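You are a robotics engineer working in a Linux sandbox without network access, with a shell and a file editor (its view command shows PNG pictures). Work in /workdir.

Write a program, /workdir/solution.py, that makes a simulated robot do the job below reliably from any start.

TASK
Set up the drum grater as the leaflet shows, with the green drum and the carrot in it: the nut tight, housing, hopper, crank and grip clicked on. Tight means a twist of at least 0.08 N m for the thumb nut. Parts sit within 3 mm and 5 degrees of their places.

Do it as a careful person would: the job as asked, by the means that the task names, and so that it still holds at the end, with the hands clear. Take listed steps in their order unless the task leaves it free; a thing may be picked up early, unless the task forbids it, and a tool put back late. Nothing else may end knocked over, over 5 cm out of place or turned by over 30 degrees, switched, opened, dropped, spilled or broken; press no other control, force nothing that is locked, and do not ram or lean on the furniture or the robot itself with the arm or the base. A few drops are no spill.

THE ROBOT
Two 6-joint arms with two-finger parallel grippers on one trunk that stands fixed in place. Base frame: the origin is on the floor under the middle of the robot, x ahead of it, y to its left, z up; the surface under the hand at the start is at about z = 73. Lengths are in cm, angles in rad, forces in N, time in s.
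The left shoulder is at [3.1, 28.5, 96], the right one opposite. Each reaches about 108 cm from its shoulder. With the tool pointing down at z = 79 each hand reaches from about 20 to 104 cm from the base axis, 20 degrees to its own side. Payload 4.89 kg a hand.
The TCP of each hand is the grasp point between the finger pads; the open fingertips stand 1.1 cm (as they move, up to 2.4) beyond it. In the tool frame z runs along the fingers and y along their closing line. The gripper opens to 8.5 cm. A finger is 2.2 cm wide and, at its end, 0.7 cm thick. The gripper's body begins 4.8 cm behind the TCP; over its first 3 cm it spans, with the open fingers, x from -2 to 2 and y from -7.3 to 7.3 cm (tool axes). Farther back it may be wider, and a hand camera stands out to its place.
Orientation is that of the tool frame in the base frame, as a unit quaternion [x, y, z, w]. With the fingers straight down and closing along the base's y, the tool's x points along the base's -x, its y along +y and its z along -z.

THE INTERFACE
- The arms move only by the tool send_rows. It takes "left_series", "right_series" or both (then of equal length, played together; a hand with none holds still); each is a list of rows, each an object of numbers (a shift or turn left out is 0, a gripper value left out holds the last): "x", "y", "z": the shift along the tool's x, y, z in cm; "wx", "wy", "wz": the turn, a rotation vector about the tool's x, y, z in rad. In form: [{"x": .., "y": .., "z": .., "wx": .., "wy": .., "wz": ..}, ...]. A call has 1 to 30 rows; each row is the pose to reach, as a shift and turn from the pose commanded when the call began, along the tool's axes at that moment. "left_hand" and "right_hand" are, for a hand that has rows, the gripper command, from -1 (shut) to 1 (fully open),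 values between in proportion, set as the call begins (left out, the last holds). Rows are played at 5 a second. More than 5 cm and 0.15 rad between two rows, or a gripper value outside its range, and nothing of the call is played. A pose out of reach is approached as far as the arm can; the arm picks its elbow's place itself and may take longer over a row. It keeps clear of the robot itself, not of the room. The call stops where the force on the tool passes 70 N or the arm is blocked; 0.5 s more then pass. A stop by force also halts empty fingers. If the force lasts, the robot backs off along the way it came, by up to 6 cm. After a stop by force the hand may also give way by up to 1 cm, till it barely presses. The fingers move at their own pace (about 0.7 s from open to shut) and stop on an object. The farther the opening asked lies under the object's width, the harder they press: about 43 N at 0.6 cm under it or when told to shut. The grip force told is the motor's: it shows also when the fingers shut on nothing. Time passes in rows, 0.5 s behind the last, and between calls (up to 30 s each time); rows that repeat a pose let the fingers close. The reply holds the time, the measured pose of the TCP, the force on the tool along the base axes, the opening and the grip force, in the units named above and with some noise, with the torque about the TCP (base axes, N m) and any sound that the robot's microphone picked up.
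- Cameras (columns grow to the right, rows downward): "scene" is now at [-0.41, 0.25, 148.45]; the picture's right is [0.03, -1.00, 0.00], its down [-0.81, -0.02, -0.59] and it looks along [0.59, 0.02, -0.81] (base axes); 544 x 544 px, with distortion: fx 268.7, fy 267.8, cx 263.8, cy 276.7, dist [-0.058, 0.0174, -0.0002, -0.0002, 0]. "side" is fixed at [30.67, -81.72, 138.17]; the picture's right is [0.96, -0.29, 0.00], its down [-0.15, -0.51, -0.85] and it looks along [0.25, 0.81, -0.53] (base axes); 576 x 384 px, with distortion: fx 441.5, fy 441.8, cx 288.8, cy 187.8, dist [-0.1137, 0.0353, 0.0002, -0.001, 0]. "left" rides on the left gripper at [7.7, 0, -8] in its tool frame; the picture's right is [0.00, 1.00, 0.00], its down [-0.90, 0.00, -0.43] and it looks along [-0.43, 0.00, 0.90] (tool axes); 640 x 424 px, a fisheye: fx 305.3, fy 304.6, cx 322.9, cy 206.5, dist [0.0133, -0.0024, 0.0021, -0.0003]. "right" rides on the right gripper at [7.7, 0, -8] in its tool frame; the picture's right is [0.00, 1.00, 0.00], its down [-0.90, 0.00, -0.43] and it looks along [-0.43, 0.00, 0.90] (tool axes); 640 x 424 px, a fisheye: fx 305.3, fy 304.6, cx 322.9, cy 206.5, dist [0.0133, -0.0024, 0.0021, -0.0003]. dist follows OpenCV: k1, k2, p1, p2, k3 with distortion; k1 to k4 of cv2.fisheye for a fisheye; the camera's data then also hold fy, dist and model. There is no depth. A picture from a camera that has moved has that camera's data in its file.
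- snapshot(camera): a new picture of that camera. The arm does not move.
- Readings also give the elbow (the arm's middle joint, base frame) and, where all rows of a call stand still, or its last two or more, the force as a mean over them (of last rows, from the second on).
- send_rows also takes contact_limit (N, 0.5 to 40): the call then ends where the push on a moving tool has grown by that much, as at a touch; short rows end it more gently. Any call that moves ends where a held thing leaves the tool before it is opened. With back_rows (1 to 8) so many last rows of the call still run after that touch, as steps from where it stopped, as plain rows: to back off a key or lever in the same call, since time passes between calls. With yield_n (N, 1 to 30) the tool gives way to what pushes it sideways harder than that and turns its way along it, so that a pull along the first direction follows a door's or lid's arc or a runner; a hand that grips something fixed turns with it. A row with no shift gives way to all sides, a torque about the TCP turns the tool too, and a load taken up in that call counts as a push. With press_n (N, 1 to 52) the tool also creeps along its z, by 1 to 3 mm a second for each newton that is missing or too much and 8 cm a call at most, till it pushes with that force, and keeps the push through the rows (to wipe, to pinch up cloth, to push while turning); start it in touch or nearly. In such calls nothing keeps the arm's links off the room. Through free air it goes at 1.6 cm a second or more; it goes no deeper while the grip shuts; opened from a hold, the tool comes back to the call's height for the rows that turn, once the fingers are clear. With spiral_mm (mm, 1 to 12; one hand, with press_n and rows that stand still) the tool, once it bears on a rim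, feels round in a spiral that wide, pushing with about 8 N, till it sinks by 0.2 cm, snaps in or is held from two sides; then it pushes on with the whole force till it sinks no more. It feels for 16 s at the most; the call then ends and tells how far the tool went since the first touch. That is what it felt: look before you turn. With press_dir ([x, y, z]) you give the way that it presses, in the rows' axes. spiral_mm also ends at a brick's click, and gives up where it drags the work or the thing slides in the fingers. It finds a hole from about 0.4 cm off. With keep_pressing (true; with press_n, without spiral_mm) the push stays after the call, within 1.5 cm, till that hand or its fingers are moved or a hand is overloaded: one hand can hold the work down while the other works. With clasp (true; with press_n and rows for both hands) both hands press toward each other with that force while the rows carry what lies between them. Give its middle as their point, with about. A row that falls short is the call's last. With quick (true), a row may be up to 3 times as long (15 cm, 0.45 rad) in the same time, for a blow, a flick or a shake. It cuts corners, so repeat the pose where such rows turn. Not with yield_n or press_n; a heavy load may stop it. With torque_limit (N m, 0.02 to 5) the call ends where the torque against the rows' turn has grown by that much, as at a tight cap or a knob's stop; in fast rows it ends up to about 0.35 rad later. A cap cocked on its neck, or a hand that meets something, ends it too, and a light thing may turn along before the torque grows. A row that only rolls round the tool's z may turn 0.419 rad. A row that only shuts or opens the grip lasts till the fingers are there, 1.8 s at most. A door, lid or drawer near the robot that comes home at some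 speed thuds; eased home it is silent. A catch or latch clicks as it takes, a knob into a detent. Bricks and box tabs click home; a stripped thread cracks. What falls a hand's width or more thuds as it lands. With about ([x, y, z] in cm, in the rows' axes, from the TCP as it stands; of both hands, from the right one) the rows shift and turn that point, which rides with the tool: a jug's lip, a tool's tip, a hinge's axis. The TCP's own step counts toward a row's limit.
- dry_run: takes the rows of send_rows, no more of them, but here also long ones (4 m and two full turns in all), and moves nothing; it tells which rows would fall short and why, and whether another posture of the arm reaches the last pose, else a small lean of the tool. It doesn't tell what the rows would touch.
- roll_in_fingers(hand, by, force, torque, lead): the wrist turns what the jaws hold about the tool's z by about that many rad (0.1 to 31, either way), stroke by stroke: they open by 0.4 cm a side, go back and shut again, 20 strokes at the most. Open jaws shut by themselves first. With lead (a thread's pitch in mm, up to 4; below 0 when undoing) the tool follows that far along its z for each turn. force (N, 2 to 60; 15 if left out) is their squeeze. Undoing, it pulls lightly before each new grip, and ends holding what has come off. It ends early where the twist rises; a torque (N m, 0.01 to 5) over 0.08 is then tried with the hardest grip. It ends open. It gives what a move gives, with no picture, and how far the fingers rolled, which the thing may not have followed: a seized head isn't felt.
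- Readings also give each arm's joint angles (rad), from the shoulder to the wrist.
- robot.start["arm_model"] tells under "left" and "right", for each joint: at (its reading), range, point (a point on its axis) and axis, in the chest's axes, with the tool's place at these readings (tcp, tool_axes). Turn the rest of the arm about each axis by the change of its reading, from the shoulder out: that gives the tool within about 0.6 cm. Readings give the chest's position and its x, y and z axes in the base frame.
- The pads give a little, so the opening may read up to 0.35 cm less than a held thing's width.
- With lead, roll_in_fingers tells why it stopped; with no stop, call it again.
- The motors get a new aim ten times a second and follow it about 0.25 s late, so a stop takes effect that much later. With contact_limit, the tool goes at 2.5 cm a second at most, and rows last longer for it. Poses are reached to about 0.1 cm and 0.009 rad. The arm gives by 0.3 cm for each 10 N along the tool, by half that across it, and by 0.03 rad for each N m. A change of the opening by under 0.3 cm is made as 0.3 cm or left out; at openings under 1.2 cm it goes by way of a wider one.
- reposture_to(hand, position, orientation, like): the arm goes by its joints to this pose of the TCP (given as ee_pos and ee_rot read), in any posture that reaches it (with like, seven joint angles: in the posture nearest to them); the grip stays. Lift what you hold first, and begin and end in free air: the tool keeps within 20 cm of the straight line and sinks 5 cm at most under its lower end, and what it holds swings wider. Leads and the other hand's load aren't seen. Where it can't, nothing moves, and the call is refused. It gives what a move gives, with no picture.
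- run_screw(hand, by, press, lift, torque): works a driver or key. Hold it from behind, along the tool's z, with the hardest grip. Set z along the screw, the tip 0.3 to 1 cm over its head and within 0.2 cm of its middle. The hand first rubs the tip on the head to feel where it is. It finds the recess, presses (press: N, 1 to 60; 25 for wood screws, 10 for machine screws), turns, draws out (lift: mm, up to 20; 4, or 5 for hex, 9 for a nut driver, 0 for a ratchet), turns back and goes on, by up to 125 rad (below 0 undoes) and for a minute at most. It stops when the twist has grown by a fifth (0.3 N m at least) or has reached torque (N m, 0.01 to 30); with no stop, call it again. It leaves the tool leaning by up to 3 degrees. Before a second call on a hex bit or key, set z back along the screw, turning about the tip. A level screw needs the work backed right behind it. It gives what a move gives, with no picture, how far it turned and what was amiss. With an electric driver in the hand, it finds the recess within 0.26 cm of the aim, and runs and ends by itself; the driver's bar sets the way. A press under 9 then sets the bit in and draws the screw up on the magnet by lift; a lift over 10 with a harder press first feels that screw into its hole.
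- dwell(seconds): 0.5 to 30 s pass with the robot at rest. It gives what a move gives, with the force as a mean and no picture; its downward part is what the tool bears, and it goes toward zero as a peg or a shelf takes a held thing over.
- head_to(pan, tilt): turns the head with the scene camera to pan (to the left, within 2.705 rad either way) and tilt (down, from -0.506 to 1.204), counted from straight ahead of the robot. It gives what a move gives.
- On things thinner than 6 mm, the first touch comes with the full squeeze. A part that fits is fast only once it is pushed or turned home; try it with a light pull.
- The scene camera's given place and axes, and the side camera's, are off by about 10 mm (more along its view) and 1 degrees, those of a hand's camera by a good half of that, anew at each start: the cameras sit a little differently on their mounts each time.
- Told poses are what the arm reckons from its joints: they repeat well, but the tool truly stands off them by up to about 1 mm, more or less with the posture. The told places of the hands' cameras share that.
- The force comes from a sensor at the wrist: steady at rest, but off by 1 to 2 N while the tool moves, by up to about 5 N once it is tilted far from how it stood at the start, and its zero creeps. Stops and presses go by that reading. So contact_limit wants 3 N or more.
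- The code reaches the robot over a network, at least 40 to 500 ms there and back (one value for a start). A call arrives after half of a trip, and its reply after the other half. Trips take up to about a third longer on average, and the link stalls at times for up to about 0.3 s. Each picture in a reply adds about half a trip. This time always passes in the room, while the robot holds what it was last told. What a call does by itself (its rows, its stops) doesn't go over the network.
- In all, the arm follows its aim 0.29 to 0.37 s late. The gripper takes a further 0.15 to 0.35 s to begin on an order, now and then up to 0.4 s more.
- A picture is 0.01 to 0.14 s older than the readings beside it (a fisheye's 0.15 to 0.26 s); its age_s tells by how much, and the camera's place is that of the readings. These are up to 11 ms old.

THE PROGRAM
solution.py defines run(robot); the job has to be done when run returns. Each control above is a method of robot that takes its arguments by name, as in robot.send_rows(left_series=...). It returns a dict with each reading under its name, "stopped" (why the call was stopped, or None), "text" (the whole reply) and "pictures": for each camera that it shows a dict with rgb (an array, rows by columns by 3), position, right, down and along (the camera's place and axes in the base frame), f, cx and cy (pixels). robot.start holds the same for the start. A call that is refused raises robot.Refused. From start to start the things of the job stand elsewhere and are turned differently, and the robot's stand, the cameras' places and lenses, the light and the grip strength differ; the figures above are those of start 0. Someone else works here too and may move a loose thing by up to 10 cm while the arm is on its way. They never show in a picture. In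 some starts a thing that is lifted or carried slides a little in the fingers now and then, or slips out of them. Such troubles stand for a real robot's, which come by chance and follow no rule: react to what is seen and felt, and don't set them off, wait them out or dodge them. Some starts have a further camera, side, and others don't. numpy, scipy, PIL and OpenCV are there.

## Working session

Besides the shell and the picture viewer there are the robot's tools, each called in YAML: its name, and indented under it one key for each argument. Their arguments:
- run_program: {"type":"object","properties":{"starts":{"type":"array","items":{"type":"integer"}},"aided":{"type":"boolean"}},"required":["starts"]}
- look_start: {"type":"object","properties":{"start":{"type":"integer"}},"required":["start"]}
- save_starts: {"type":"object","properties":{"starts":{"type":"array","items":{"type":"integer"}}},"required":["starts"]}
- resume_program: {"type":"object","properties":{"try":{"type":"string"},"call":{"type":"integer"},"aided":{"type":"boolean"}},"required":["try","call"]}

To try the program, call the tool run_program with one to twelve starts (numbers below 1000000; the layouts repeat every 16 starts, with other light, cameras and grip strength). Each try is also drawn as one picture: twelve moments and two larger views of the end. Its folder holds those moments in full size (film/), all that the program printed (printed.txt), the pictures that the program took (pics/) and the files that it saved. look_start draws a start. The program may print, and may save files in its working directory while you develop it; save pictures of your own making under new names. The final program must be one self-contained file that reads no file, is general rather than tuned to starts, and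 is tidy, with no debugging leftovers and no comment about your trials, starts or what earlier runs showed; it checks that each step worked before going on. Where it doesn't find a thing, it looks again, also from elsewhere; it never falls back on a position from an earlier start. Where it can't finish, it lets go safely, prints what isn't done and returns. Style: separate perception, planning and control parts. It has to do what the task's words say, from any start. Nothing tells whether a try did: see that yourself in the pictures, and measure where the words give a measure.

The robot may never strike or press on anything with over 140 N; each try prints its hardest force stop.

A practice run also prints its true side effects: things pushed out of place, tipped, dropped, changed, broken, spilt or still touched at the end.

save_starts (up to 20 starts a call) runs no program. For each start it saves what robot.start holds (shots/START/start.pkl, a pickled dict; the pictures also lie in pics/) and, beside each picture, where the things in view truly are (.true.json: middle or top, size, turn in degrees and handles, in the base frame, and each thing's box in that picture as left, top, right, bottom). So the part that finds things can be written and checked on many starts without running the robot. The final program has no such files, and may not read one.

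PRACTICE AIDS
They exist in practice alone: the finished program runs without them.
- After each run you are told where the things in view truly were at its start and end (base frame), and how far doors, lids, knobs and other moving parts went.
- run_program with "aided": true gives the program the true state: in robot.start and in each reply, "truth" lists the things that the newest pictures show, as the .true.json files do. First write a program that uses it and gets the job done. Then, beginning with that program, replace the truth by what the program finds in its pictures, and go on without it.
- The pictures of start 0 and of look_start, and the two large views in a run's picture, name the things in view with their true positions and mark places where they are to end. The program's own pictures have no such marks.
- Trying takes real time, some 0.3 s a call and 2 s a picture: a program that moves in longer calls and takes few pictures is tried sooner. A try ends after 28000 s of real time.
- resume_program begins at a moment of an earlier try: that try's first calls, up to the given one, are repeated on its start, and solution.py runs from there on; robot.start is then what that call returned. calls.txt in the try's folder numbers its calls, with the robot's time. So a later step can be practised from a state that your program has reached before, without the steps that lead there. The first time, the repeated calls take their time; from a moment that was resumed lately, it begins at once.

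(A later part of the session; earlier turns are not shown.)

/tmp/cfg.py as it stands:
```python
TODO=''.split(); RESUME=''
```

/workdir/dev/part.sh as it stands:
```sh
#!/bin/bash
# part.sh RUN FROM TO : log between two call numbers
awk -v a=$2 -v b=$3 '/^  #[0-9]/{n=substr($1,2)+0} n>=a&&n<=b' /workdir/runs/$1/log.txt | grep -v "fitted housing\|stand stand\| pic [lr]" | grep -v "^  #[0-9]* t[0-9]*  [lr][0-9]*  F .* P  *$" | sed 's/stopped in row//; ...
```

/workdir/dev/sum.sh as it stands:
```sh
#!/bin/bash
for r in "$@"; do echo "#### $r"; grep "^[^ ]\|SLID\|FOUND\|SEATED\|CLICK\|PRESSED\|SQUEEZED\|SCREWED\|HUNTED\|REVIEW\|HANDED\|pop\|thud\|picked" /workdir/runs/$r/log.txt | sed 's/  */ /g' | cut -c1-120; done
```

run_program:
  starts: [117,41,42,43]

```text
start 117: the program ran to its end; ended at 1379 s after 643 calls; force stops 0; side effects: none; picture: runs/028_start117/film.png
truly, at the start (base frame, cm): catch bowl middle [58.3, 2.3, 76.2], turned -72.0 degrees; green grating drum middle [49.7, 20.9, 78.2], turned 163.0 degrees; white bush middle [87.8, -23.9, 75.0], turned -22.0 degrees; carrot piece middle [48.6, 32.4, 76.0], turned -82.0 degrees; wooden pusher middle [57.7, 22.2, 78.4], turned 170.0 degrees; grater housing middle [91.8, 7.4, 76.8], turned 91.0 degrees; grater crank middle [91.9, -18.5, 76.4], turned -45.0 degrees; thumb nut middle [82.6, -15.2, 75.1], turned 166.0 degrees; black crank grip middle [87.2, -4.4, 75.3], turned -104.0 degrees; grater hopper middle [97.0, -14.4, 76.0], turned 144.0 degrees; grater stand middle [73.5, 6.3, 78.6], turned -45.0 degrees; grater leaflet middle [79.1, 43.3, 86.3], turned -49.0 degrees; yellow grating drum middle [43.0, 14.2, 78.2], turned -145.0 degrees; grey parts board middle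 [69.9, 3.5, 74.9], turned -45.0 degrees
truly, at the end (base frame, cm): catch bowl middle [71.4, 8.5, 77.8], turned 157.0 degrees; green grating drum middle [77.2, 2.6, 86.3], turned 45.0 degrees; white bush middle [79.5, 0.3, 86.3], turned -135.0 degrees; carrot piece middle [76.2, 3.4, 90.7], turned -65.0 degrees; wooden pusher middle [76.2, 3.4, 96.7], turned 135.0 degrees; grater housing middle [76.5, 3.3, 88.0], turned -45.0 degrees; grater crank middle [81.1, -1.4, 83.2], turned 48.0 degrees; thumb nut middle [81.6, -1.9, 86.3], turned 45.0 degrees; black crank grip middle [82.0, -2.2, 79.9], turned -135.0 degrees; grater hopper middle [76.3, 3.5, 95.3], turned 136.0 degrees; yellow grating drum middle [43.0, 14.1, 78.2], turned -141.0 degrees; grater leaflet middle [79.1, 43.3, 86.3], turned -49.0 degrees
real 2514 cpu 112

start 41: the program ran to its end; ended at 1041 s after 428 calls; force stops 0; side effects: none; picture: runs/028_start41/film.png
truly, at the start (base frame, cm): catch bowl middle [75.5, 28.8, 76.2], turned 49.0 degrees; green grating drum middle [64.9, 19.6, 78.2], turned 106.0 degrees; white bush middle [83.1, -18.4, 75.0], turned -99.0 degrees; carrot piece middle [86.4, 9.4, 74.8], turned 157.0 degrees; wooden pusher middle [73.0, 15.7, 78.4], turned 135.0 degrees; grater housing middle [77.3, -43.8, 77.0], turned -20.0 degrees; grater crank middle [66.9, -38.1, 76.4], turned -90.0 degrees; thumb nut middle [55.6, -4.3, 75.1], turned 134.0 degrees; black crank grip middle [63.2, -10.1, 75.3], turned -4.0 degrees; grater hopper middle [65.0, -29.2, 76.0], turned 15.0 degrees; yellow grating drum middle [55.4, 19.6, 78.2], turned 167.0 degrees; grey parts board middle [66.9, -7.0, 74.9], turned -90.0 degrees; grater stand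 middle [71.4, -7.5, 78.6], turned -90.0 degrees
truly, at the end (base frame, cm): catch bowl middle [71.5, -4.5, 77.8], turned 31.0 degrees; green grating drum middle [71.4, -12.7, 86.3], turned 30.0 degrees; white bush middle [71.4, -16.1, 86.3], turned 180.0 degrees; carrot piece middle [71.5, -11.4, 90.7], turned 144.0 degrees; wooden pusher middle [71.5, -11.5, 96.7], turned 90.0 degrees; grater housing middle [71.4, -11.8, 88.0], turned -90.0 degrees; grater crank middle [71.4, -18.3, 83.2], turned 3.0 degrees; thumb nut middle [71.4, -19.1, 86.3], turned 0.0 degrees; black crank grip middle [71.5, -19.5, 79.9], turned 0.0 degrees; grater hopper middle [71.4, -11.5, 95.3], turned 0.0 degrees; yellow grating drum middle [55.4, 19.6, 78.2], turned 171.0 degrees
real 1800 cpu 87

start 42: the program ran to its end; ended at 1055 s after 474 calls; force stops 0; side effects: none; picture: runs/028_start42/film.png
truly, at the start (base frame, cm): catch bowl middle [49.2, 1.9, 76.2], turned 9.0 degrees; green grating drum middle [59.9, 29.6, 78.2], turned 106.0 degrees; white bush middle [44.3, -13.7, 75.0], turned -81.0 degrees; carrot piece middle [45.8, 15.9, 76.0], turned 8.0 degrees; wooden pusher middle [77.6, 28.3, 78.4], turned -100.0 degrees; grater housing middle [73.7, -12.0, 77.0], turned -98.0 degrees; grater crank middle [61.9, -28.1, 76.4], turned -90.0 degrees; thumb nut middle [48.0, -6.8, 75.1], turned -168.0 degrees; black crank grip middle [61.7, -36.4, 75.3], turned -110.0 degrees; grater hopper middle [70.7, -34.1, 76.0], turned -147.0 degrees; yellow grating drum middle [50.4, 29.6, 78.2], turned 168.0 degrees; grater stand middle [66.4, 2.5, 78.6], turned -90.0 degrees; grey parts board middle [61.9, 3.0, 74.9], turned -90.0 degrees;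 grater leaflet middle [98.3, 21.4, 86.3], turned -86.0 degrees; stock pot lid middle [95.4, -50.0, 94.4], turned -78.0 degrees
truly, at the end (base frame, cm): catch bowl middle [66.4, 5.4, 77.8], turned -4.0 degrees; green grating drum middle [66.4, -2.8, 86.3], turned 37.0 degrees; white bush middle [66.4, -6.1, 86.3], turned 180.0 degrees; carrot piece middle [66.5, -1.8, 90.7], turned -56.0 degrees; wooden pusher middle [66.3, -1.6, 96.7], turned -90.0 degrees; grater housing middle [66.4, -1.8, 88.0], turned -90.0 degrees; grater crank middle [66.4, -8.4, 83.2], turned 4.0 degrees; thumb nut middle [66.4, -9.1, 86.3], turned 180.0 degrees; black crank grip middle [66.4, -9.5, 79.9], turned 180.0 degrees; grater hopper middle [66.4, -1.6, 95.3], turned -90.0 degrees; yellow grating drum middle [50.4, 29.6, 78.2], turned 173.0 degrees
real 1916 cpu 87

start 43: the program ran to its end; ended at 1020 s after 474 calls; force stops 0; side effects: none; picture: runs/028_start43/film.png
truly, at the start (base frame, cm): catch bowl middle [81.4, 32.6, 76.2], turned -134.0 degrees; green grating drum middle [69.9, 29.6, 78.2], turned 118.0 degrees; white bush middle [56.6, -7.6, 75.0], turned 94.0 degrees; carrot piece middle [95.0, -2.7, 74.4], turned 88.0 degrees; wooden pusher middle [72.1, 17.4, 78.4], turned -45.0 degrees; grater housing middle [90.8, -8.9, 76.8], turned 119.0 degrees; grater crank middle [71.9, -28.1, 76.4], turned -90.0 degrees; thumb nut middle [64.9, -33.1, 75.1], turned 143.0 degrees; black crank grip middle [64.8, -27.1, 75.3], turned 71.0 degrees; grater hopper middle [87.6, -27.8, 76.0], turned -174.0 degrees; yellow grating drum middle [60.4, 29.6, 78.2], turned 169.0 degrees; grey parts board middle [71.9, 3.0, 74.9], turned -90.0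 degrees; grater stand middle [76.4, 2.5, 78.6], turned -90.0 degrees; grater leaflet middle [105.6, 26.7, 86.3], turned -93.0 degrees
truly, at the end (base frame, cm): catch bowl middle [76.4, 5.4, 77.8], turned -144.0 degrees; green grating drum middle [76.4, -2.8, 86.3], turned -124.0 degrees; white bush middle [76.4, -6.1, 86.4], turned -179.0 degrees; carrot piece middle [76.5, -1.6, 90.7], turned 129.0 degrees; wooden pusher middle [76.6, -1.5, 96.7], turned -90.0 degrees; grater housing middle [76.4, -1.8, 88.0], turned -90.0 degrees; grater crank middle [76.5, -8.4, 83.2], turned -7.0 degrees; thumb nut middle [76.4, -9.1, 86.3], turned 0.0 degrees; black crank grip middle [76.6, -9.6, 79.9], turned 1.0 degrees; grater hopper middle [76.4, -1.6, 95.3], turned -180.0 degrees; yellow grating drum middle [60.4, 29.6, 78.2], turned 170.0 degrees; dish brush middle [15.0, -64.8, 93.0], turned 180.0 degrees
real 1806 cpu 108
```

```bash
cd /workdir; for r in 117 41 42 43; do dev/sum.sh 028_start$r | grep -v "picked\|^==\|CLICK.*True"; done; n=$(grep "== nut" runs/028_start117/log.txt | awk '{print $5}'); m=$(grep "== grip" runs/028_start117/log.txt | awk '{print $5}'); dev/part.sh 028_start117 $((m-45)) $m 200
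```

```text
#### 028_start117
 SEATED bowl True [-0.01 0.04 0.16]
 HANDED OVER by right True
 SEATED housing True [-0.01 0. 0.37]
 SEATED drum True [0.08 0.07 0.43]
 SEATED bush True [0.12 0.29 1.31]
 HANDED OVER by left True
 SEATED crank True [-0.03 0.11 1.31]
 SCREWED True short -0.418
 SEATED nut True [0.04 0.12 0.49]
 SQUEEZED True
 SEATED grip True [-0.03 0.08 0.5 ]
 SLID hopper im107 q 0.77 moved [0.02 1.09 3.03] [-1.2 -0.2 -0.3] at [-0.32 1.17 28.53]
hopper: the hopper has slid in the fingers
 FOUND hopper im108 q 0.53 moved [ -4.31 -15.3 -8.23] [-15.5 23.7 -44.4] at [ -5.54 -14.26 20.52]
 SEATED hopper True [0.06 0.01 0.3 ]
 SEATED carrot True [-0.18 0.16 1.67]
 SEATED pusher True [-0.04 0.07 0.84]
The grater is set up.
#### 028_start41
 SEATED bowl True [-0.02 0.07 0.54]
 HANDED OVER by right True
 SEATED housing True [0.01 0.03 0.26]
 SEATED drum True [0.1 0.04 0.43]
 SEATED bush True [0.05 0.06 0.84]
 SEATED crank True [-0.04 0.13 1.66]
 SCREWED True short -0.113
 SEATED nut True [-0.01 0.05 0.52]
grip: the grip was moved
 HUNTED grip [ -6.251 -12.589 0.925] [ 0.998 -0.006 0.07 ]
 SQUEEZED True
 SEATED grip True [-0.01 0.06 0.35]
 SEATED hopper True [0.03 0.02 0.16]
 SEATED carrot True [-0.35 0.28 0.8 ]
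 SEATED pusher True [-0.05 0.13 0.62]
The grater is set up.
#### 028_start42
 SEATED bowl True [-0.03 0.03 0.35]
 HANDED OVER by right True
 SEATED housing True [0.01 0.03 0.23]
 SEATED drum True [0.14 0.05 0.27]
 SEATED bush True [0.1 0.02 1.72]
 SEATED crank True [0.02 0.08 0.62]
nut: the nut was moved
 HUNTED nut [ -1.343 -16.167 -0.009] [ 0.011 -0.018 1. ]
 SCREWED True short -0.081
 SEATED nut True [-0. 0.05 0.76]
grip: stopped in row 12 (right hand): the held thing left the tool; the commanded pose is now the measured one
 HUNTED grip [28.004 -2.194 0.011] [ 0.005 -0. 1. ]
 SQUEEZED True
 SEATED grip True [-0.01 0.09 0.83]
 SEATED hopper True [0.04 0.01 0.11]
 SEATED carrot True [-0.25 0.31 1.08]
 SEATED pusher True [-0.07 0.11 0.64]
The grater is set up.
#### 028_start43
 SEATED bowl True [-0.01 0.03 0.26]
 HANDED OVER by right True
 SEATED housing True [0.02 0.04 0.2 ]
 SEATED drum True [-0. 0.16 0.75]
 SEATED bush True [0.25 0.12 0.95]
 SEATED crank True [-0.01 0.06 0.6 ]
 SCREWED True short -0.047
 SEATED nut True [-0. 0.04 0.91]
grip: the grip did not go into its seat
 HUNTED grip [14.735 0.787 0.858] [ 0.996 -0.005 0.086]
 SLID grip im83 q 0.75 moved [ 0.12 -0.03 -0.16] [-0.7 -7.6 -0. ] at [14.87 0.69 4.64]
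grip: the grip has slid in the fingers
 FOUND grip im84 q 0.63 moved [-20.86 -14.35 16.9 ] [ -1.9 -20.4 0.7] at [ -5.79 -13.73 20.9 ]
 SQUEEZED True
 SEATED grip True [-0.02 0.05 1.02]
 SEATED hopper True [0.05 0.02 0.05]
 HANDED OVER by right True
 SEATED carrot True [-0.17 0.24 0.59]
 SEATED pusher True [-0.03 0.14 0.95]
The grater is set up.
 #427 t940 r3 right_hand=-1.0 F [-4.2 3. -2.5] M [ 0.29 0.12 -0.2 ] gap 2.810 P [ 8.38 -1.51 12.5 ] LF [-0. 0. -0.1] [ 0.02 0.11 -0.02] 
 #428 t945 r22 torque_limit=0.7 F [-1.6 -0.3 -2.2] M [-0.04 -0.28 0.07] gap 2.810 P [ 8.35 -0.11 13.68] LF [0.3 1.4 0.1] [-0.06 0.12 0.13] 
 #429 t946 r4 F [-2. -1. -1.8] M [-0. -0.28 -0. ] gap 2.810 P [ 8.37 -0.13 13.65] 
 #430 t948 r1 right_hand=0.04 F [-2.1 0.9 -1.6] M [-0.02 -0.12 0.07] gap 4.480 P [ 8.35 -0.11 13.69] LF [ 0.4 0.8 -0.1] [-0.08 0.13 -0.01] 
 #431 t950 r4 F [-2.3 0.5 -1.3] M [ 0.01 -0.17 0.05] gap 4.480 P [ 8.35 -0.11 13.69] 
 #432 t950 r1 right_hand=0.04 F [-2.6 0.4 -1.1] M [ 0.04 -0.22 0.03] gap 4.480 P [ 8.35 -0.11 13.69] LF [0.3 0.6 0. ] [-0.06 0.13 0. ] 
 #433 t952 r4 quick=True F [-5. 3. -1.6] M [ 0.21 0.06 -0.22] gap 4.480 P [ 8.25 -1.55 12.51] LF [ 0.1 0.4 -0.3] [-0.04 0.11 -0.02] 
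 #434 t954 r3 right_hand=-1.0 F [-4. 3.2 -0.7] M [ 0.3 0.13 -0.14] gap 2.810 P [ 8.32 -1.55 12.48] LF [0.2 1.3 0.1] [-0.11 0.18 0.02] 
 #435 t959 r22 torque_limit=0.7 F [ 0.3 -0.8 -1.8] M [-0.04 -0.4 0.03] gap 2.810 P [ 8.3 -0.14 13.78] LF [-0.7 1.7 -0.1] [-0.08 0.11 0.14] 
 #436 t961 r4 F [ 0.8 -0.1 -2.3] M [-0.06 -0.32 0.07] gap 2.810 P [ 8.3 -0.14 13.77] 
 #437 t962 r1 right_hand=0.04 F [-2.4 0.9 -0.9] M [-0.05 -0.21 0.09] gap 4.480 P [ 8.25 -0.06 13.68] LF [ 0.4 0.4 -0. ] [-0.01 0.11 -0.02] 
 #438 t964 r4 F [-2.6 0.9 -1.1] M [-0.05 -0.21 0.09] gap 4.480 P [ 8.27 -0.06 13.69] 
 #439 t965 r1 right_hand=0.04 F [-2.2 1.1 -1.1] M [-0.09 -0.16 0.1 ] gap 4.480 P [ 8.27 -0.06 13.69] LF [-0.1 0.4 0.1] [-0.02 0.08 -0.02] 
 #440 t967 r4 quick=True F [-4.2 3.2 -2.6] M [ 0.3 0.1 -0.16] gap 4.480 P [ 8.28 -1.59 12.45] LF [ 0.6 0.6 -0.5] [-0.04 0.13 -0.01] 
 #441 t969 r3 right_hand=-1.0 F [-4.4 3.5 -2.3] M [ 0.28 0.11 -0.14] gap 2.810 P [ 8.28 -1.58 12.49] LF [ 0.6 0.7 -0.6] [-0.07 0.16 -0.02] 
 #442 t974 r22 torque_limit=0.7 F [-1.1 -0.9 -2.5] M [-0.04 -0.27 0.06] gap 2.810 P [ 8.25 -0.11 13.71] LF [-0.5 2.1 0.3] [-0.06 0.04 0.2 ] 
 #443 t975 r4 F [-1.1 -1.3 -1.9] M [-0.02 -0.22 0.07] gap 2.810 P [ 8.25 -0.11 13.69] 
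 #444 t977 r1 right_hand=0.04 F [-2.3 0.6 -1. ] M [-0.01 -0.2 0.09] gap 4.480 P [ 8.22 -0.09 13.72] LF [0.5 0.9 0. ] [-0.1 0.13 0. ] 
 #445 t978 r4 F [-2.3 0.6 -1.6] M [ 0.01 -0.14 0.07] gap 4.480 P [ 8.22 -0.09 13.72] 
 #446 t979 r1 right_hand=0.04 F [-2.2 0.5 -1.4] M [ 0.01 -0.16 0.08] gap 4.480 P [ 8.22 -0.09 13.72] LF [ 0.6 0.7 -0. ] [-0.08 0.13 0. ] 
 #447 t981 r4 quick=True F [-4.9 3.2 -2.2] M [ 0.25 0.08 -0.21] gap 4.480 P [ 8.18 -1.55 12.44] LF [ 0.4 0.4 -0.2] [-0.03 0.11 -0.02] 
 #448 t983 r3 right_hand=-1.0 F [-4.5 2.8 -2.3] M [ 0.3 0.12 -0.2 ] gap 2.760 P [ 8.23 -1.56 12.46] LF [ 0.1 0.6 -0.2] [-0.04 0.13 0. ] 
 #449 t988 r22 torque_limit=0.7 F [-2.3 0.1 -2.1] M [-0.07 -0.21 0.06] gap 2.760 P [ 8.21 -0.09 13.66] LF [ 0.5 1.3 -0.1] [-0.06 0.08 0.05] 
 #450 t990 r4 F [-2. -0.6 -2.2] M [-0.04 -0.17 0.04] gap 2.760 P [ 8.23 -0.09 13.66] 
 #451 t991 r1 right_hand=0.04 F [-1.8 0.9 -1.4] M [-0.07 -0.08 0.07] gap 4.480 P [ 8.22 -0.07 13.69] LF [ 0.6 0.8 -0.4] [-0.07 0.16 0. ] 
 #452 t992 r4 F [-2.2 1.1 -1.4] M [-0.08 -0.11 0.09] gap 4.480 P [ 8.22 -0.07 13.69] 
 #453 t993 r1 right_hand=0.04 F [-2.1 1. -1.3] M [-0.08 -0.12 0.08] gap 4.480 P [ 8.22 -0.07 13.69] LF [ 0.8 0.9 -0.2] [-0.1 0.18 -0.01] 
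 #454 t995 r4 quick=True F [-5.1 3.4 -2.2] M [ 0.28 0.06 -0.23] gap 4.480 P [ 8.14 -1.52 12.49] LF [0.1 1.3 0. ] [-0.09 0.05 0.04] 
 #455 t997 r3 right_hand=-1.0 F [-5.4 3.5 -2.5] M [ 0.28 0.11 -0.21] gap 2.760 P [ 8.18 -1.53 12.48] LF [ 1.3 0.6 -0.1] [-0.1 0.14 -0.01] 
 #456 t1002 r22 torque_limit=0.7 F [-2.8 -1.1 -2.2] M [ 0.06 -0.22 0.16] gap 2.760 P [ 8.15 -0.11 13.72] LF [1.3 2.2 0.1] [-0.16 0.04 0.12] 
 #457 t1004 r4 F [-2.4 -0.8 -2.1] M [-0.06 -0.3 0.18] gap 2.760 P [ 8.16 -0.13 13.68] 
 #458 t1005 r1 right_hand=0.04 F [-2.5 0.7 -1. ] M [-0.05 -0.19 0.05] gap 4.440 P [ 8.16 -0.1 13.74] LF [ 0.6 0.8 -0.1] [-0.11 0.17 -0.03] 
 #459 t1006 r4 F [-2.4 0.7 -0.7] M [-0.05 -0.2 0.04] gap 4.440 P [ 8.16 -0.1 13.74] 
 #460 t1008 r1 right_hand=0.04 F [-2.5 0.6 -0.5] M [-0.05 -0.23 0.04] gap 4.440 P [ 8.16 -0.1 13.74] LF [ 0.5 0.6 -0.1] [-0.08 0.13 -0.03] 
 #461 t1009 r4 quick=True F [-4.6 3. -1.9] M [ 0.23 0.07 -0.19] gap 4.440 P [ 8.15 -1.55 12.49] LF [ 0.1 0.6 -0.2] [-0.09 0.09 -0.03] 
 #462 t1011 r3 right_hand=-1.0 F [-4.2 2.9 -2.9] M [ 0.31 0.14 -0.14] gap 2.760 P [ 8.21 -1.49 12.48] LF [ 0.2 0.6 -0.3] [-0.04 0.11 0. ] 
 #463 t1018 r22 torque_limit=0.7 F [-1.7 -0.8 -0.6] M [ 0.07 -0.28 -0.02] gap 2.760 P [ 8.14 -0.13 13.74] LF [-0.1 1.2 0.1] [-0.24 0.01 0.19] 
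 #464 t1020 r4 F [-2.5 -0.8 -1.7] M [ 0.08 -0.16 -0.04] gap 2.760 P [ 8.15 -0.12 13.74] 
 #465 t1021 r1 right_hand=0.04 F [-2.8 1. -0.4] M [-0.08 -0.29 0.08] gap 4.440 P [ 8.14 -0.13 13.69] LF [ 0. 1.1 -0.1] [-0.06 0. 0.06] 
 #466 t1022 r4 F [-2.6 0.9 -0.7] M [-0.07 -0.24 0.07] gap 4.440 P [ 8.17 -0.13 13.68] 
 SCREWED True short -0.418
 #467 t1024 r2 right_hand=0.04 F [-2.4 0.7 -0.6] M [-0.04 -0.22 0.06] gap 4.440 P [ 8.17 -0.13 13.68] LF [0. 1. 0.] [-0.02 -0.01 0.06] 
 fitted drum im83 q 0.00 moved [0. 0. 0.] [0. 0. 0.] at [-5.7 0.01 12.13]
 seated nut im84 q 0.82 moved [ 0.36 -0.04 -0.01] [-0. -0.3 -0.7] at [ 6.14 -0.06 12.05]
 SEATED nut True [0.04 0.12 0.49]
== grip after call 472 real 2077 cpu 87
```

View /workdir/runs/028_start117/film.png

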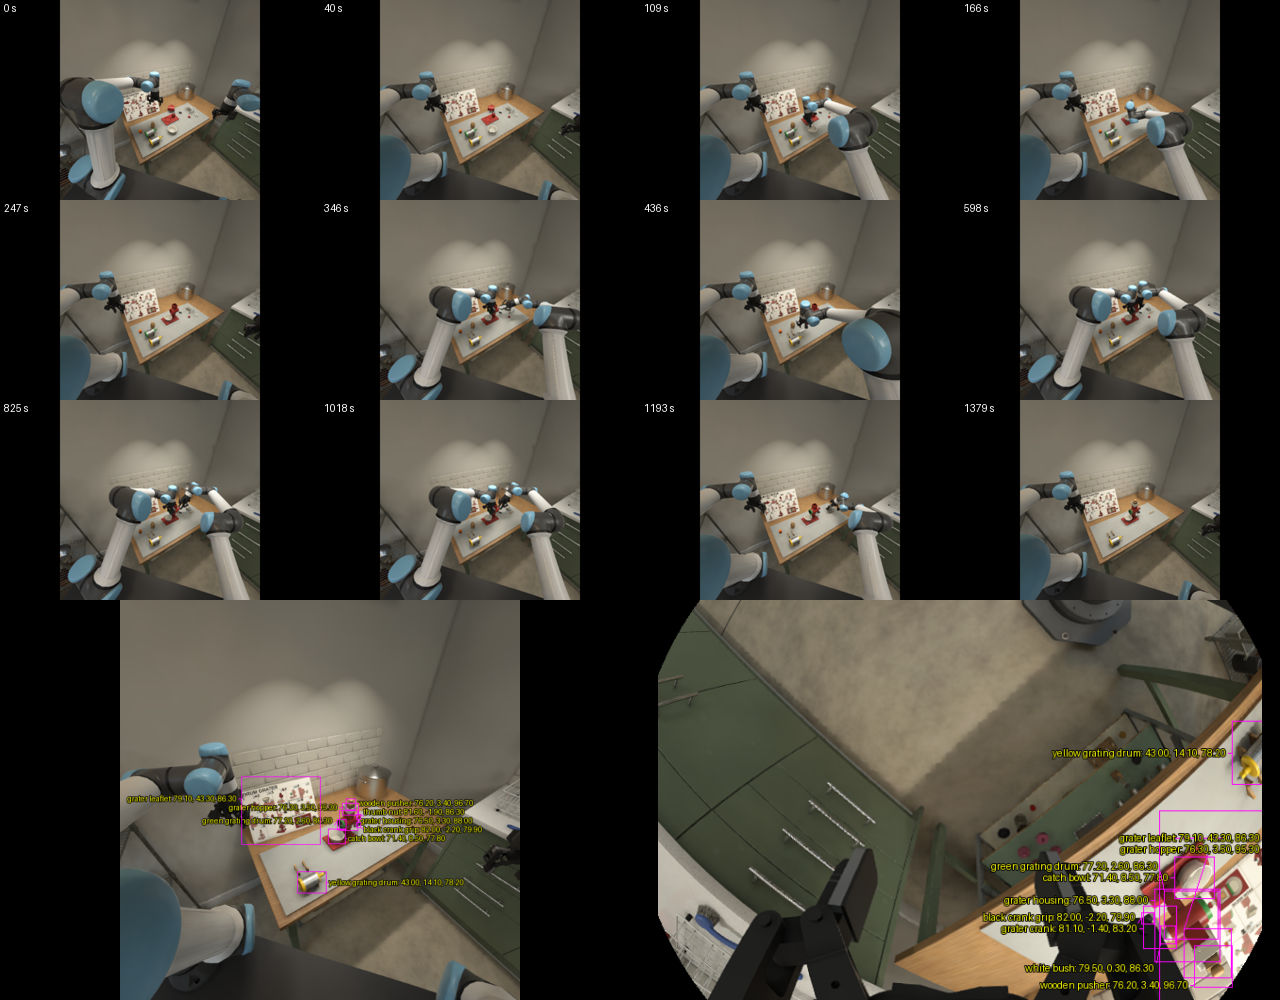

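```bash
cd /workdir; (for i in $(seq 1 150); do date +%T; free -m | sed -n 2p; ps -eo rss,pcpu,args --sort=-rss | head -8 | cut -c1-90; sleep 60; done > /tmp/mon.txt 2>&1 &)
```

```text
(no output)
```

run_program:
  starts: [44,45,46,47,48,49]

```text
start 44: the program ran to its end; ended at 939 s after 462 calls; force stops 0; side effects: none; picture: runs/029_start44/film.png
truly, at the start (base frame, cm): catch bowl middle [46.1, -3.0, 76.2], turned -80.0 degrees; green grating drum middle [59.9, 29.6, 78.2], turned 109.0 degrees; white bush middle [61.2, -36.2, 75.0], turned -142.0 degrees; carrot piece middle [72.8, 30.8, 76.0], turned -114.0 degrees; wooden pusher middle [84.4, 39.9, 74.6], turned 7.0 degrees; grater housing middle [70.4, -20.2, 77.0], turned 174.0 degrees; grater crank middle [61.9, -28.1, 76.4], turned -90.0 degrees; thumb nut middle [55.2, -16.0, 75.1], turned 103.0 degrees; black crank grip middle [74.1, -36.1, 75.3], turned -27.0 degrees; grater hopper middle [77.9, -5.8, 76.0], turned 123.0 degrees; grater stand middle [66.4, 2.5, 78.6], turned -90.0 degrees; grey parts board middle [61.9, 3.0, 74.9], turned -90.0 degrees; yellow grating drum middle [50.4, 29.6, 78.2], turned 167.0 degrees; stock pot lid middle [95.4, -50.0, 94.4], turned -78.0 degrees; grater leaflet middle [99.0, 21.7, 86.3], turned -89.0 degrees; stock pot middle [95.4, -50.0, 82.6], turned -78.0 degrees
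truly, at the end (base frame, cm): catch bowl middle [66.4, 5.4, 77.8], turned -93.0 degrees; green grating drum middle [66.4, -2.7, 86.3], turned 104.0 degrees; white bush middle [66.4, -6.1, 86.3], turned -180.0 degrees; carrot piece middle [66.4, -1.7, 90.7], turned -128.0 degrees; wooden pusher middle [66.3, -1.5, 96.7], turned 90.0 degrees; grater housing middle [66.4, -1.8, 88.0], turned -90.0 degrees; grater crank middle [66.5, -8.4, 83.2], turned 1.0 degrees; thumb nut middle [66.4, -9.1, 86.3], turned 0.0 degrees; black crank grip middle [66.5, -9.5, 79.9], turned -1.0 degrees; grater hopper middle [66.4, -1.6, 95.3], turned 90.0 degrees; yellow grating drum middle [50.4, 29.6, 78.2], turned 172.0 degrees
real 1826 cpu 84

start 45: the program ran to its end; ended at 1126 s after 491 calls; force stops 0; side effects: none; picture: runs/029_start45/film.png
truly, at the start (base frame, cm): catch bowl middle [56.6, 11.8, 76.2], turned -5.0 degrees; green grating drum middle [69.9, 24.6, 78.2], turned 104.0 degrees; white bush middle [74.7, -43.5, 75.0], turned -18.0 degrees; carrot piece middle [94.3, 31.4, 74.4], turned 84.0 degrees; wooden pusher middle [96.9, 6.3, 76.4], turned 108.0 degrees; grater housing middle [81.3, 14.1, 77.0], turned 96.0 degrees; grater crank middle [71.9, -33.1, 76.4], turned -90.0 degrees; thumb nut middle [54.0, 1.2, 75.1], turned 73.0 degrees; black crank grip middle [76.5, -25.9, 75.3], turned 156.0 degrees; grater hopper middle [87.5, -7.4, 76.0], turned -109.0 degrees; yellow grating drum middle [60.4, 24.6, 78.2], turned 166.0 degrees; grater stand middle [76.4, -2.5, 78.6], turned -90.0 degrees; grey parts board middle [71.9, -2.0, 74.9], turned -90.0 degrees; grater leaflet middle [109.0, 13.3, 86.3], turned -89.0 degrees
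truly, at the end (base frame, cm): catch bowl middle [76.5, 0.4, 77.8], turned -22.0 degrees; green grating drum middle [76.4, -7.7, 86.3], turned -175.0 degrees; white bush middle [76.4, -11.1, 86.3], turned 8.0 degrees; carrot piece middle [76.2, -6.5, 90.7], turned -133.0 degrees; wooden pusher middle [76.3, -6.6, 96.7], turned 90.0 degrees; grater housing middle [76.4, -6.8, 88.0], turned -90.0 degrees; grater crank middle [76.5, -13.3, 83.2], turned 0.0 degrees; thumb nut middle [76.4, -14.1, 86.3], turned 0.0 degrees; black crank grip middle [76.5, -14.5, 79.9], turned 0.0 degrees; grater hopper middle [76.4, -6.5, 95.3], turned -90.0 degrees; yellow grating drum middle [60.4, 24.6, 78.2], turned 171.0 degrees; dish brush middle [15.0, -69.8, 93.0], turned -180.0 degrees
real 1798 cpu 148

start 46: the program ran to its end; ended at 1095 s after 459 calls; force stops 0; side effects: none; picture: runs/029_start46/film.png
truly, at the start (base frame, cm): catch bowl middle [52.2, -0.7, 76.2], turned -179.0 degrees; green grating drum middle [64.9, 24.6, 78.2], turned 120.0 degrees; white bush middle [80.4, 11.9, 75.0], turned -179.0 degrees; carrot piece middle [86.6, -1.5, 74.8], turned -112.0 degrees; wooden pusher middle [57.0, 13.6, 78.4], turned 81.0 degrees; grater housing middle [88.3, -21.8, 76.4], turned 65.0 degrees; grater crank middle [66.9, -33.1, 76.4], turned -90.0 degrees; thumb nut middle [50.0, -13.3, 75.1], turned 6.0 degrees; black crank grip middle [71.4, -17.8, 75.3], turned -92.0 degrees; grater hopper middle [78.5, -39.4, 76.0], turned 41.0 degrees; yellow grating drum middle [55.4, 24.6, 78.2], turned 170.0 degrees; grey parts board middle [66.9, -2.0, 74.9], turned -90.0 degrees; grater stand middle [71.4, -2.5, 78.6], turned -90.0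 degrees; stock pot lid middle [100.4, -55.0, 94.4], turned -78.0 degrees
truly, at the end (base frame, cm): catch bowl middle [71.4, 0.5, 77.8], turned 172.0 degrees; green grating drum middle [71.4, -7.7, 86.3], turned 128.0 degrees; white bush middle [71.4, -11.1, 86.3], turned 0.0 degrees; carrot piece middle [71.3, -6.4, 90.7], turned -104.0 degrees; wooden pusher middle [71.5, -6.6, 96.7], turned 90.0 degrees; grater housing middle [71.4, -6.8, 87.9], turned -90.0 degrees; grater crank middle [71.4, -13.3, 83.2], turned 0.0 degrees; thumb nut middle [71.3, -14.1, 86.3], turned 179.0 degrees; black crank grip middle [71.5, -14.5, 79.9], turned 179.0 degrees; grater hopper middle [71.4, -6.6, 95.3], turned 90.0 degrees; yellow grating drum middle [55.4, 24.6, 78.2], turned 173.0 degrees
real 1949 cpu 87

start 47: the program ran to its end; ended at 969 s after 420 calls; force stops 0; side effects: none; picture: runs/029_start47/film.png
truly, at the start (base frame, cm): catch bowl middle [49.7, 11.6, 76.2], turned 88.0 degrees; green grating drum middle [54.9, 29.6, 78.2], turned 113.0 degrees; white bush middle [68.2, -16.1, 75.0], turned -150.0 degrees; carrot piece middle [42.5, 2.5, 76.0], turned 120.0 degrees; wooden pusher middle [72.8, 31.2, 78.4], turned 16.0 degrees; grater housing middle [68.2, -33.2, 77.0], turned 87.0 degrees; grater crank middle [56.9, -28.1, 76.4], turned -90.0 degrees; thumb nut middle [64.0, -25.7, 75.1], turned 53.0 degrees; black crank grip middle [49.8, -6.2, 75.3], turned 80.0 degrees; grater hopper middle [77.7, -7.6, 75.4], turned -110.0 degrees; stock pot lid middle [90.4, -50.0, 94.4], turned -78.0 degrees; yellow grating drum middle [45.4, 29.6, 78.2], turned 168.0 degrees; stock pot middle [90.4, -50.0, 82.6], turned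 -78.0 degrees; grater stand middle [61.4, 2.5, 78.6], turned -90.0 degrees; grater leaflet middle [93.5, 21.0, 86.3], turned -92.0 degrees; grey parts board middle [56.9, 3.0, 74.9], turned -90.0 degrees
truly, at the end (base frame, cm): catch bowl middle [61.3, 5.4, 77.8], turned 85.0 degrees; green grating drum middle [61.4, -2.7, 86.3], turned 178.0 degrees; white bush middle [61.4, -6.1, 86.3], turned -172.0 degrees; carrot piece middle [61.2, -1.5, 90.7], turned 73.0 degrees; wooden pusher middle [61.3, -1.6, 96.7], turned 0.0 degrees; grater housing middle [61.4, -1.8, 87.9], turned -90.0 degrees; grater crank middle [61.4, -8.3, 83.2], turned 1.0 degrees; thumb nut middle [61.4, -9.1, 86.3], turned 0.0 degrees; black crank grip middle [61.5, -9.5, 79.9], turned -1.0 degrees; grater hopper middle [61.4, -1.5, 95.3], turned -90.0 degrees; yellow grating drum middle [45.4, 29.6, 78.2], turned 172.0 degrees
real 1799 cpu 84

start 48: the program ran to its end; ended at 997 s after 478 calls; force stops 0; side effects: none; picture: runs/029_start48/film.png
truly, at the start (base frame, cm): catch bowl middle [50.6, 2.4, 76.2], turned -76.0 degrees; green grating drum middle [59.9, 29.6, 78.2], turned 115.0 degrees; white bush middle [43.0, 13.4, 74.3], turned -90.0 degrees; carrot piece middle [78.4, 16.6, 76.0], turned 140.0 degrees; wooden pusher middle [85.4, 26.5, 74.6], turned -107.0 degrees; grater housing middle [74.1, -22.9, 77.0], turned 135.0 degrees; grater crank middle [61.9, -28.1, 76.4], turned -90.0 degrees; thumb nut middle [53.7, 16.4, 75.1], turned 59.0 degrees; black crank grip middle [75.2, -36.8, 75.3], turned 151.0 degrees; grater hopper middle [54.4, -32.5, 76.0], turned -125.0 degrees; yellow grating drum middle [50.4, 29.6, 78.2],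 turned 168.0 degrees; grater stand middle [66.4, 2.5, 78.6], turned -90.0 degrees; stock pot lid middle [95.4, -50.0, 94.4], turned -78.0 degrees; grey parts board middle [61.9, 3.0, 74.9], turned -90.0 degrees; grater leaflet middle [100.0, 18.4, 86.3], turned -90.0 degrees; stock pot middle [95.4, -50.0, 82.6], turned -78.0 degrees
truly, at the end (base frame, cm): catch bowl middle [66.5, 5.5, 77.8], turned -94.0 degrees; green grating drum middle [66.4, -2.8, 86.3], turned 0.0 degrees; white bush middle [66.4, -6.1, 86.3], turned 0.0 degrees; carrot piece middle [66.6, -1.6, 90.7], turned 123.0 degrees; wooden pusher middle [66.6, -1.6, 96.7], turned 180.0 degrees; grater housing middle [66.4, -1.8, 88.0], turned -90.0 degrees; grater crank middle [66.4, -8.4, 83.2], turned 9.0 degrees; thumb nut middle [66.4, -9.1, 86.3], turned 0.0 degrees; black crank grip middle [66.4, -9.5, 79.9], turned 180.0 degrees; grater hopper middle [66.4, -1.6, 95.3], turned -90.0 degrees; yellow grating drum middle [50.4, 29.6, 78.2], turned 172.0 degrees
real 1805 cpu 94

start 49: the program ran to its end; ended at 980 s after 481 calls; force stops 0; side effects: none; picture: runs/029_start49/film.png
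truly, at the start (base frame, cm): catch bowl middle [38.6, 14.6, 76.2], turned -55.0 degrees; green grating drum middle [49.9, 29.6, 78.2], turned 107.0 degrees; white bush middle [53.0, -35.8, 75.0], turned 154.0 degrees; carrot piece middle [65.2, 38.8, 76.0], turned 52.0 degrees; wooden pusher middle [40.4, 4.3, 78.4], turned 62.0 degrees; grater housing middle [67.5, -8.3, 77.0], turned -145.0 degrees; grater crank middle [51.9, -28.1, 76.4], turned -90.0 degrees; thumb nut middle [71.8, 1.3, 73.9], turned -11.0 degrees; black crank grip middle [35.4, -18.8, 75.3], turned 102.0 degrees; grater hopper middle [52.2, -19.5, 76.0], turned 93.0 degrees; grater stand middle [56.4, 2.5, 78.6], turned -90.0 degrees; stock pot lid middle [85.4, -50.0, 94.4], turned -78.0 degrees; grey parts board middle [51.9, 3.0, 74.9], turned -90.0 degrees; grater leaflet middle [87.5, 24.5, 86.3], turned -92.0 degrees; stock pot middle [85.4, -50.0, 82.6], turned -78.0 degrees; yellow grating drum middle [40.4, 29.6, 78.2], turned 169.0 degrees
truly, at the end (base frame, cm): catch bowl middle [56.4, 5.5, 77.8], turned -77.0 degrees; green grating drum middle [56.4, -2.8, 86.3], turned 178.0 degrees; white bush middle [56.4, -6.1, 86.3], turned -35.0 degrees; carrot piece middle [56.3, -1.7, 90.7], turned 24.0 degrees; wooden pusher middle [56.3, -1.6, 96.7], turned 90.0 degrees; grater housing middle [56.4, -1.8, 88.0], turned -90.0 degrees; grater crank middle [56.4, -8.4, 83.2], turned 11.0 degrees; thumb nut middle [56.4, -9.1, 86.3], turned 0.0 degrees; black crank grip middle [56.4, -9.6, 79.9], turned -179.0 degrees; grater hopper middle [56.4, -1.6, 95.3], turned 90.0 degrees; yellow grating drum middle [40.4, 29.6, 78.2], turned 173.0 degrees
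real 1775 cpu 83
```

```bash
cd /workdir; tail -20 /tmp/mon.txt; ls; wc -l src/*.py solution.py; cat dev/build.sh dev/mk.sh
```

```text
06:38:56
Mem:            3984         918        2907          13         395        3066
  RSS %CPU COMMAND
16320  0.2 /process_api --firecracker-init --addr 0.0.0.0:2024 --max-ws-buffer-size 32768 
 3984  0.0 ps -eo rss,pcpu,args --sort=-rss
 3764  0.0 bash /dev/fd/3
06:39:56
Mem:            3984         346        3354          13         520        3638
  RSS %CPU COMMAND
14752  0.2 /process_api --firecracker-init --addr 0.0.0.0:2024 --max-ws-buffer-size 32768 
 3972  0.0 ps -eo rss,pcpu,args --sort=-rss
 3764  0.0 bash /dev/fd/3
 3428  0.0 cut -c1-90
 3232  0.0 head -8
 2924  0.0 bash /dev/fd/3
__pycache__
dev
pics
runs
shots
solution.py
src
start0
tab.py
    81 src/00_head.py
   146 src/10_solid.py
   136 src/12_parts.py
   172 src/20_view.py
   221 src/24_fit.py
    73 src/40_kin.py
   306 src/42_world.py
    90 src/44_grasp.py
   341 src/46_transfer.py
   158 src/50_find.py
   189 src/60_control.py
   331 src/70_survey.py
   537 src/80_work.py
    81 src/90_job.py
  2981 solution.py
  5843 total
#!/bin/bash
# usage: build.sh [extra file appended]
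cd /workdir; cat src/[0-9]*.py > solution.py; for f in "$@"; do cat $f >> solution.py; done; python3 -m py_compile solution.py
#!/bin/bash
# usage: mk.sh "bowl housing" [resume checkpoint]
cd /workdir; echo "TODO='$1'.split(); RESUME='$2'" > /tmp/cfg.py; shift; shift; dev/build.sh dev/run_dev.py /tmp/cfg.py "$@"
```

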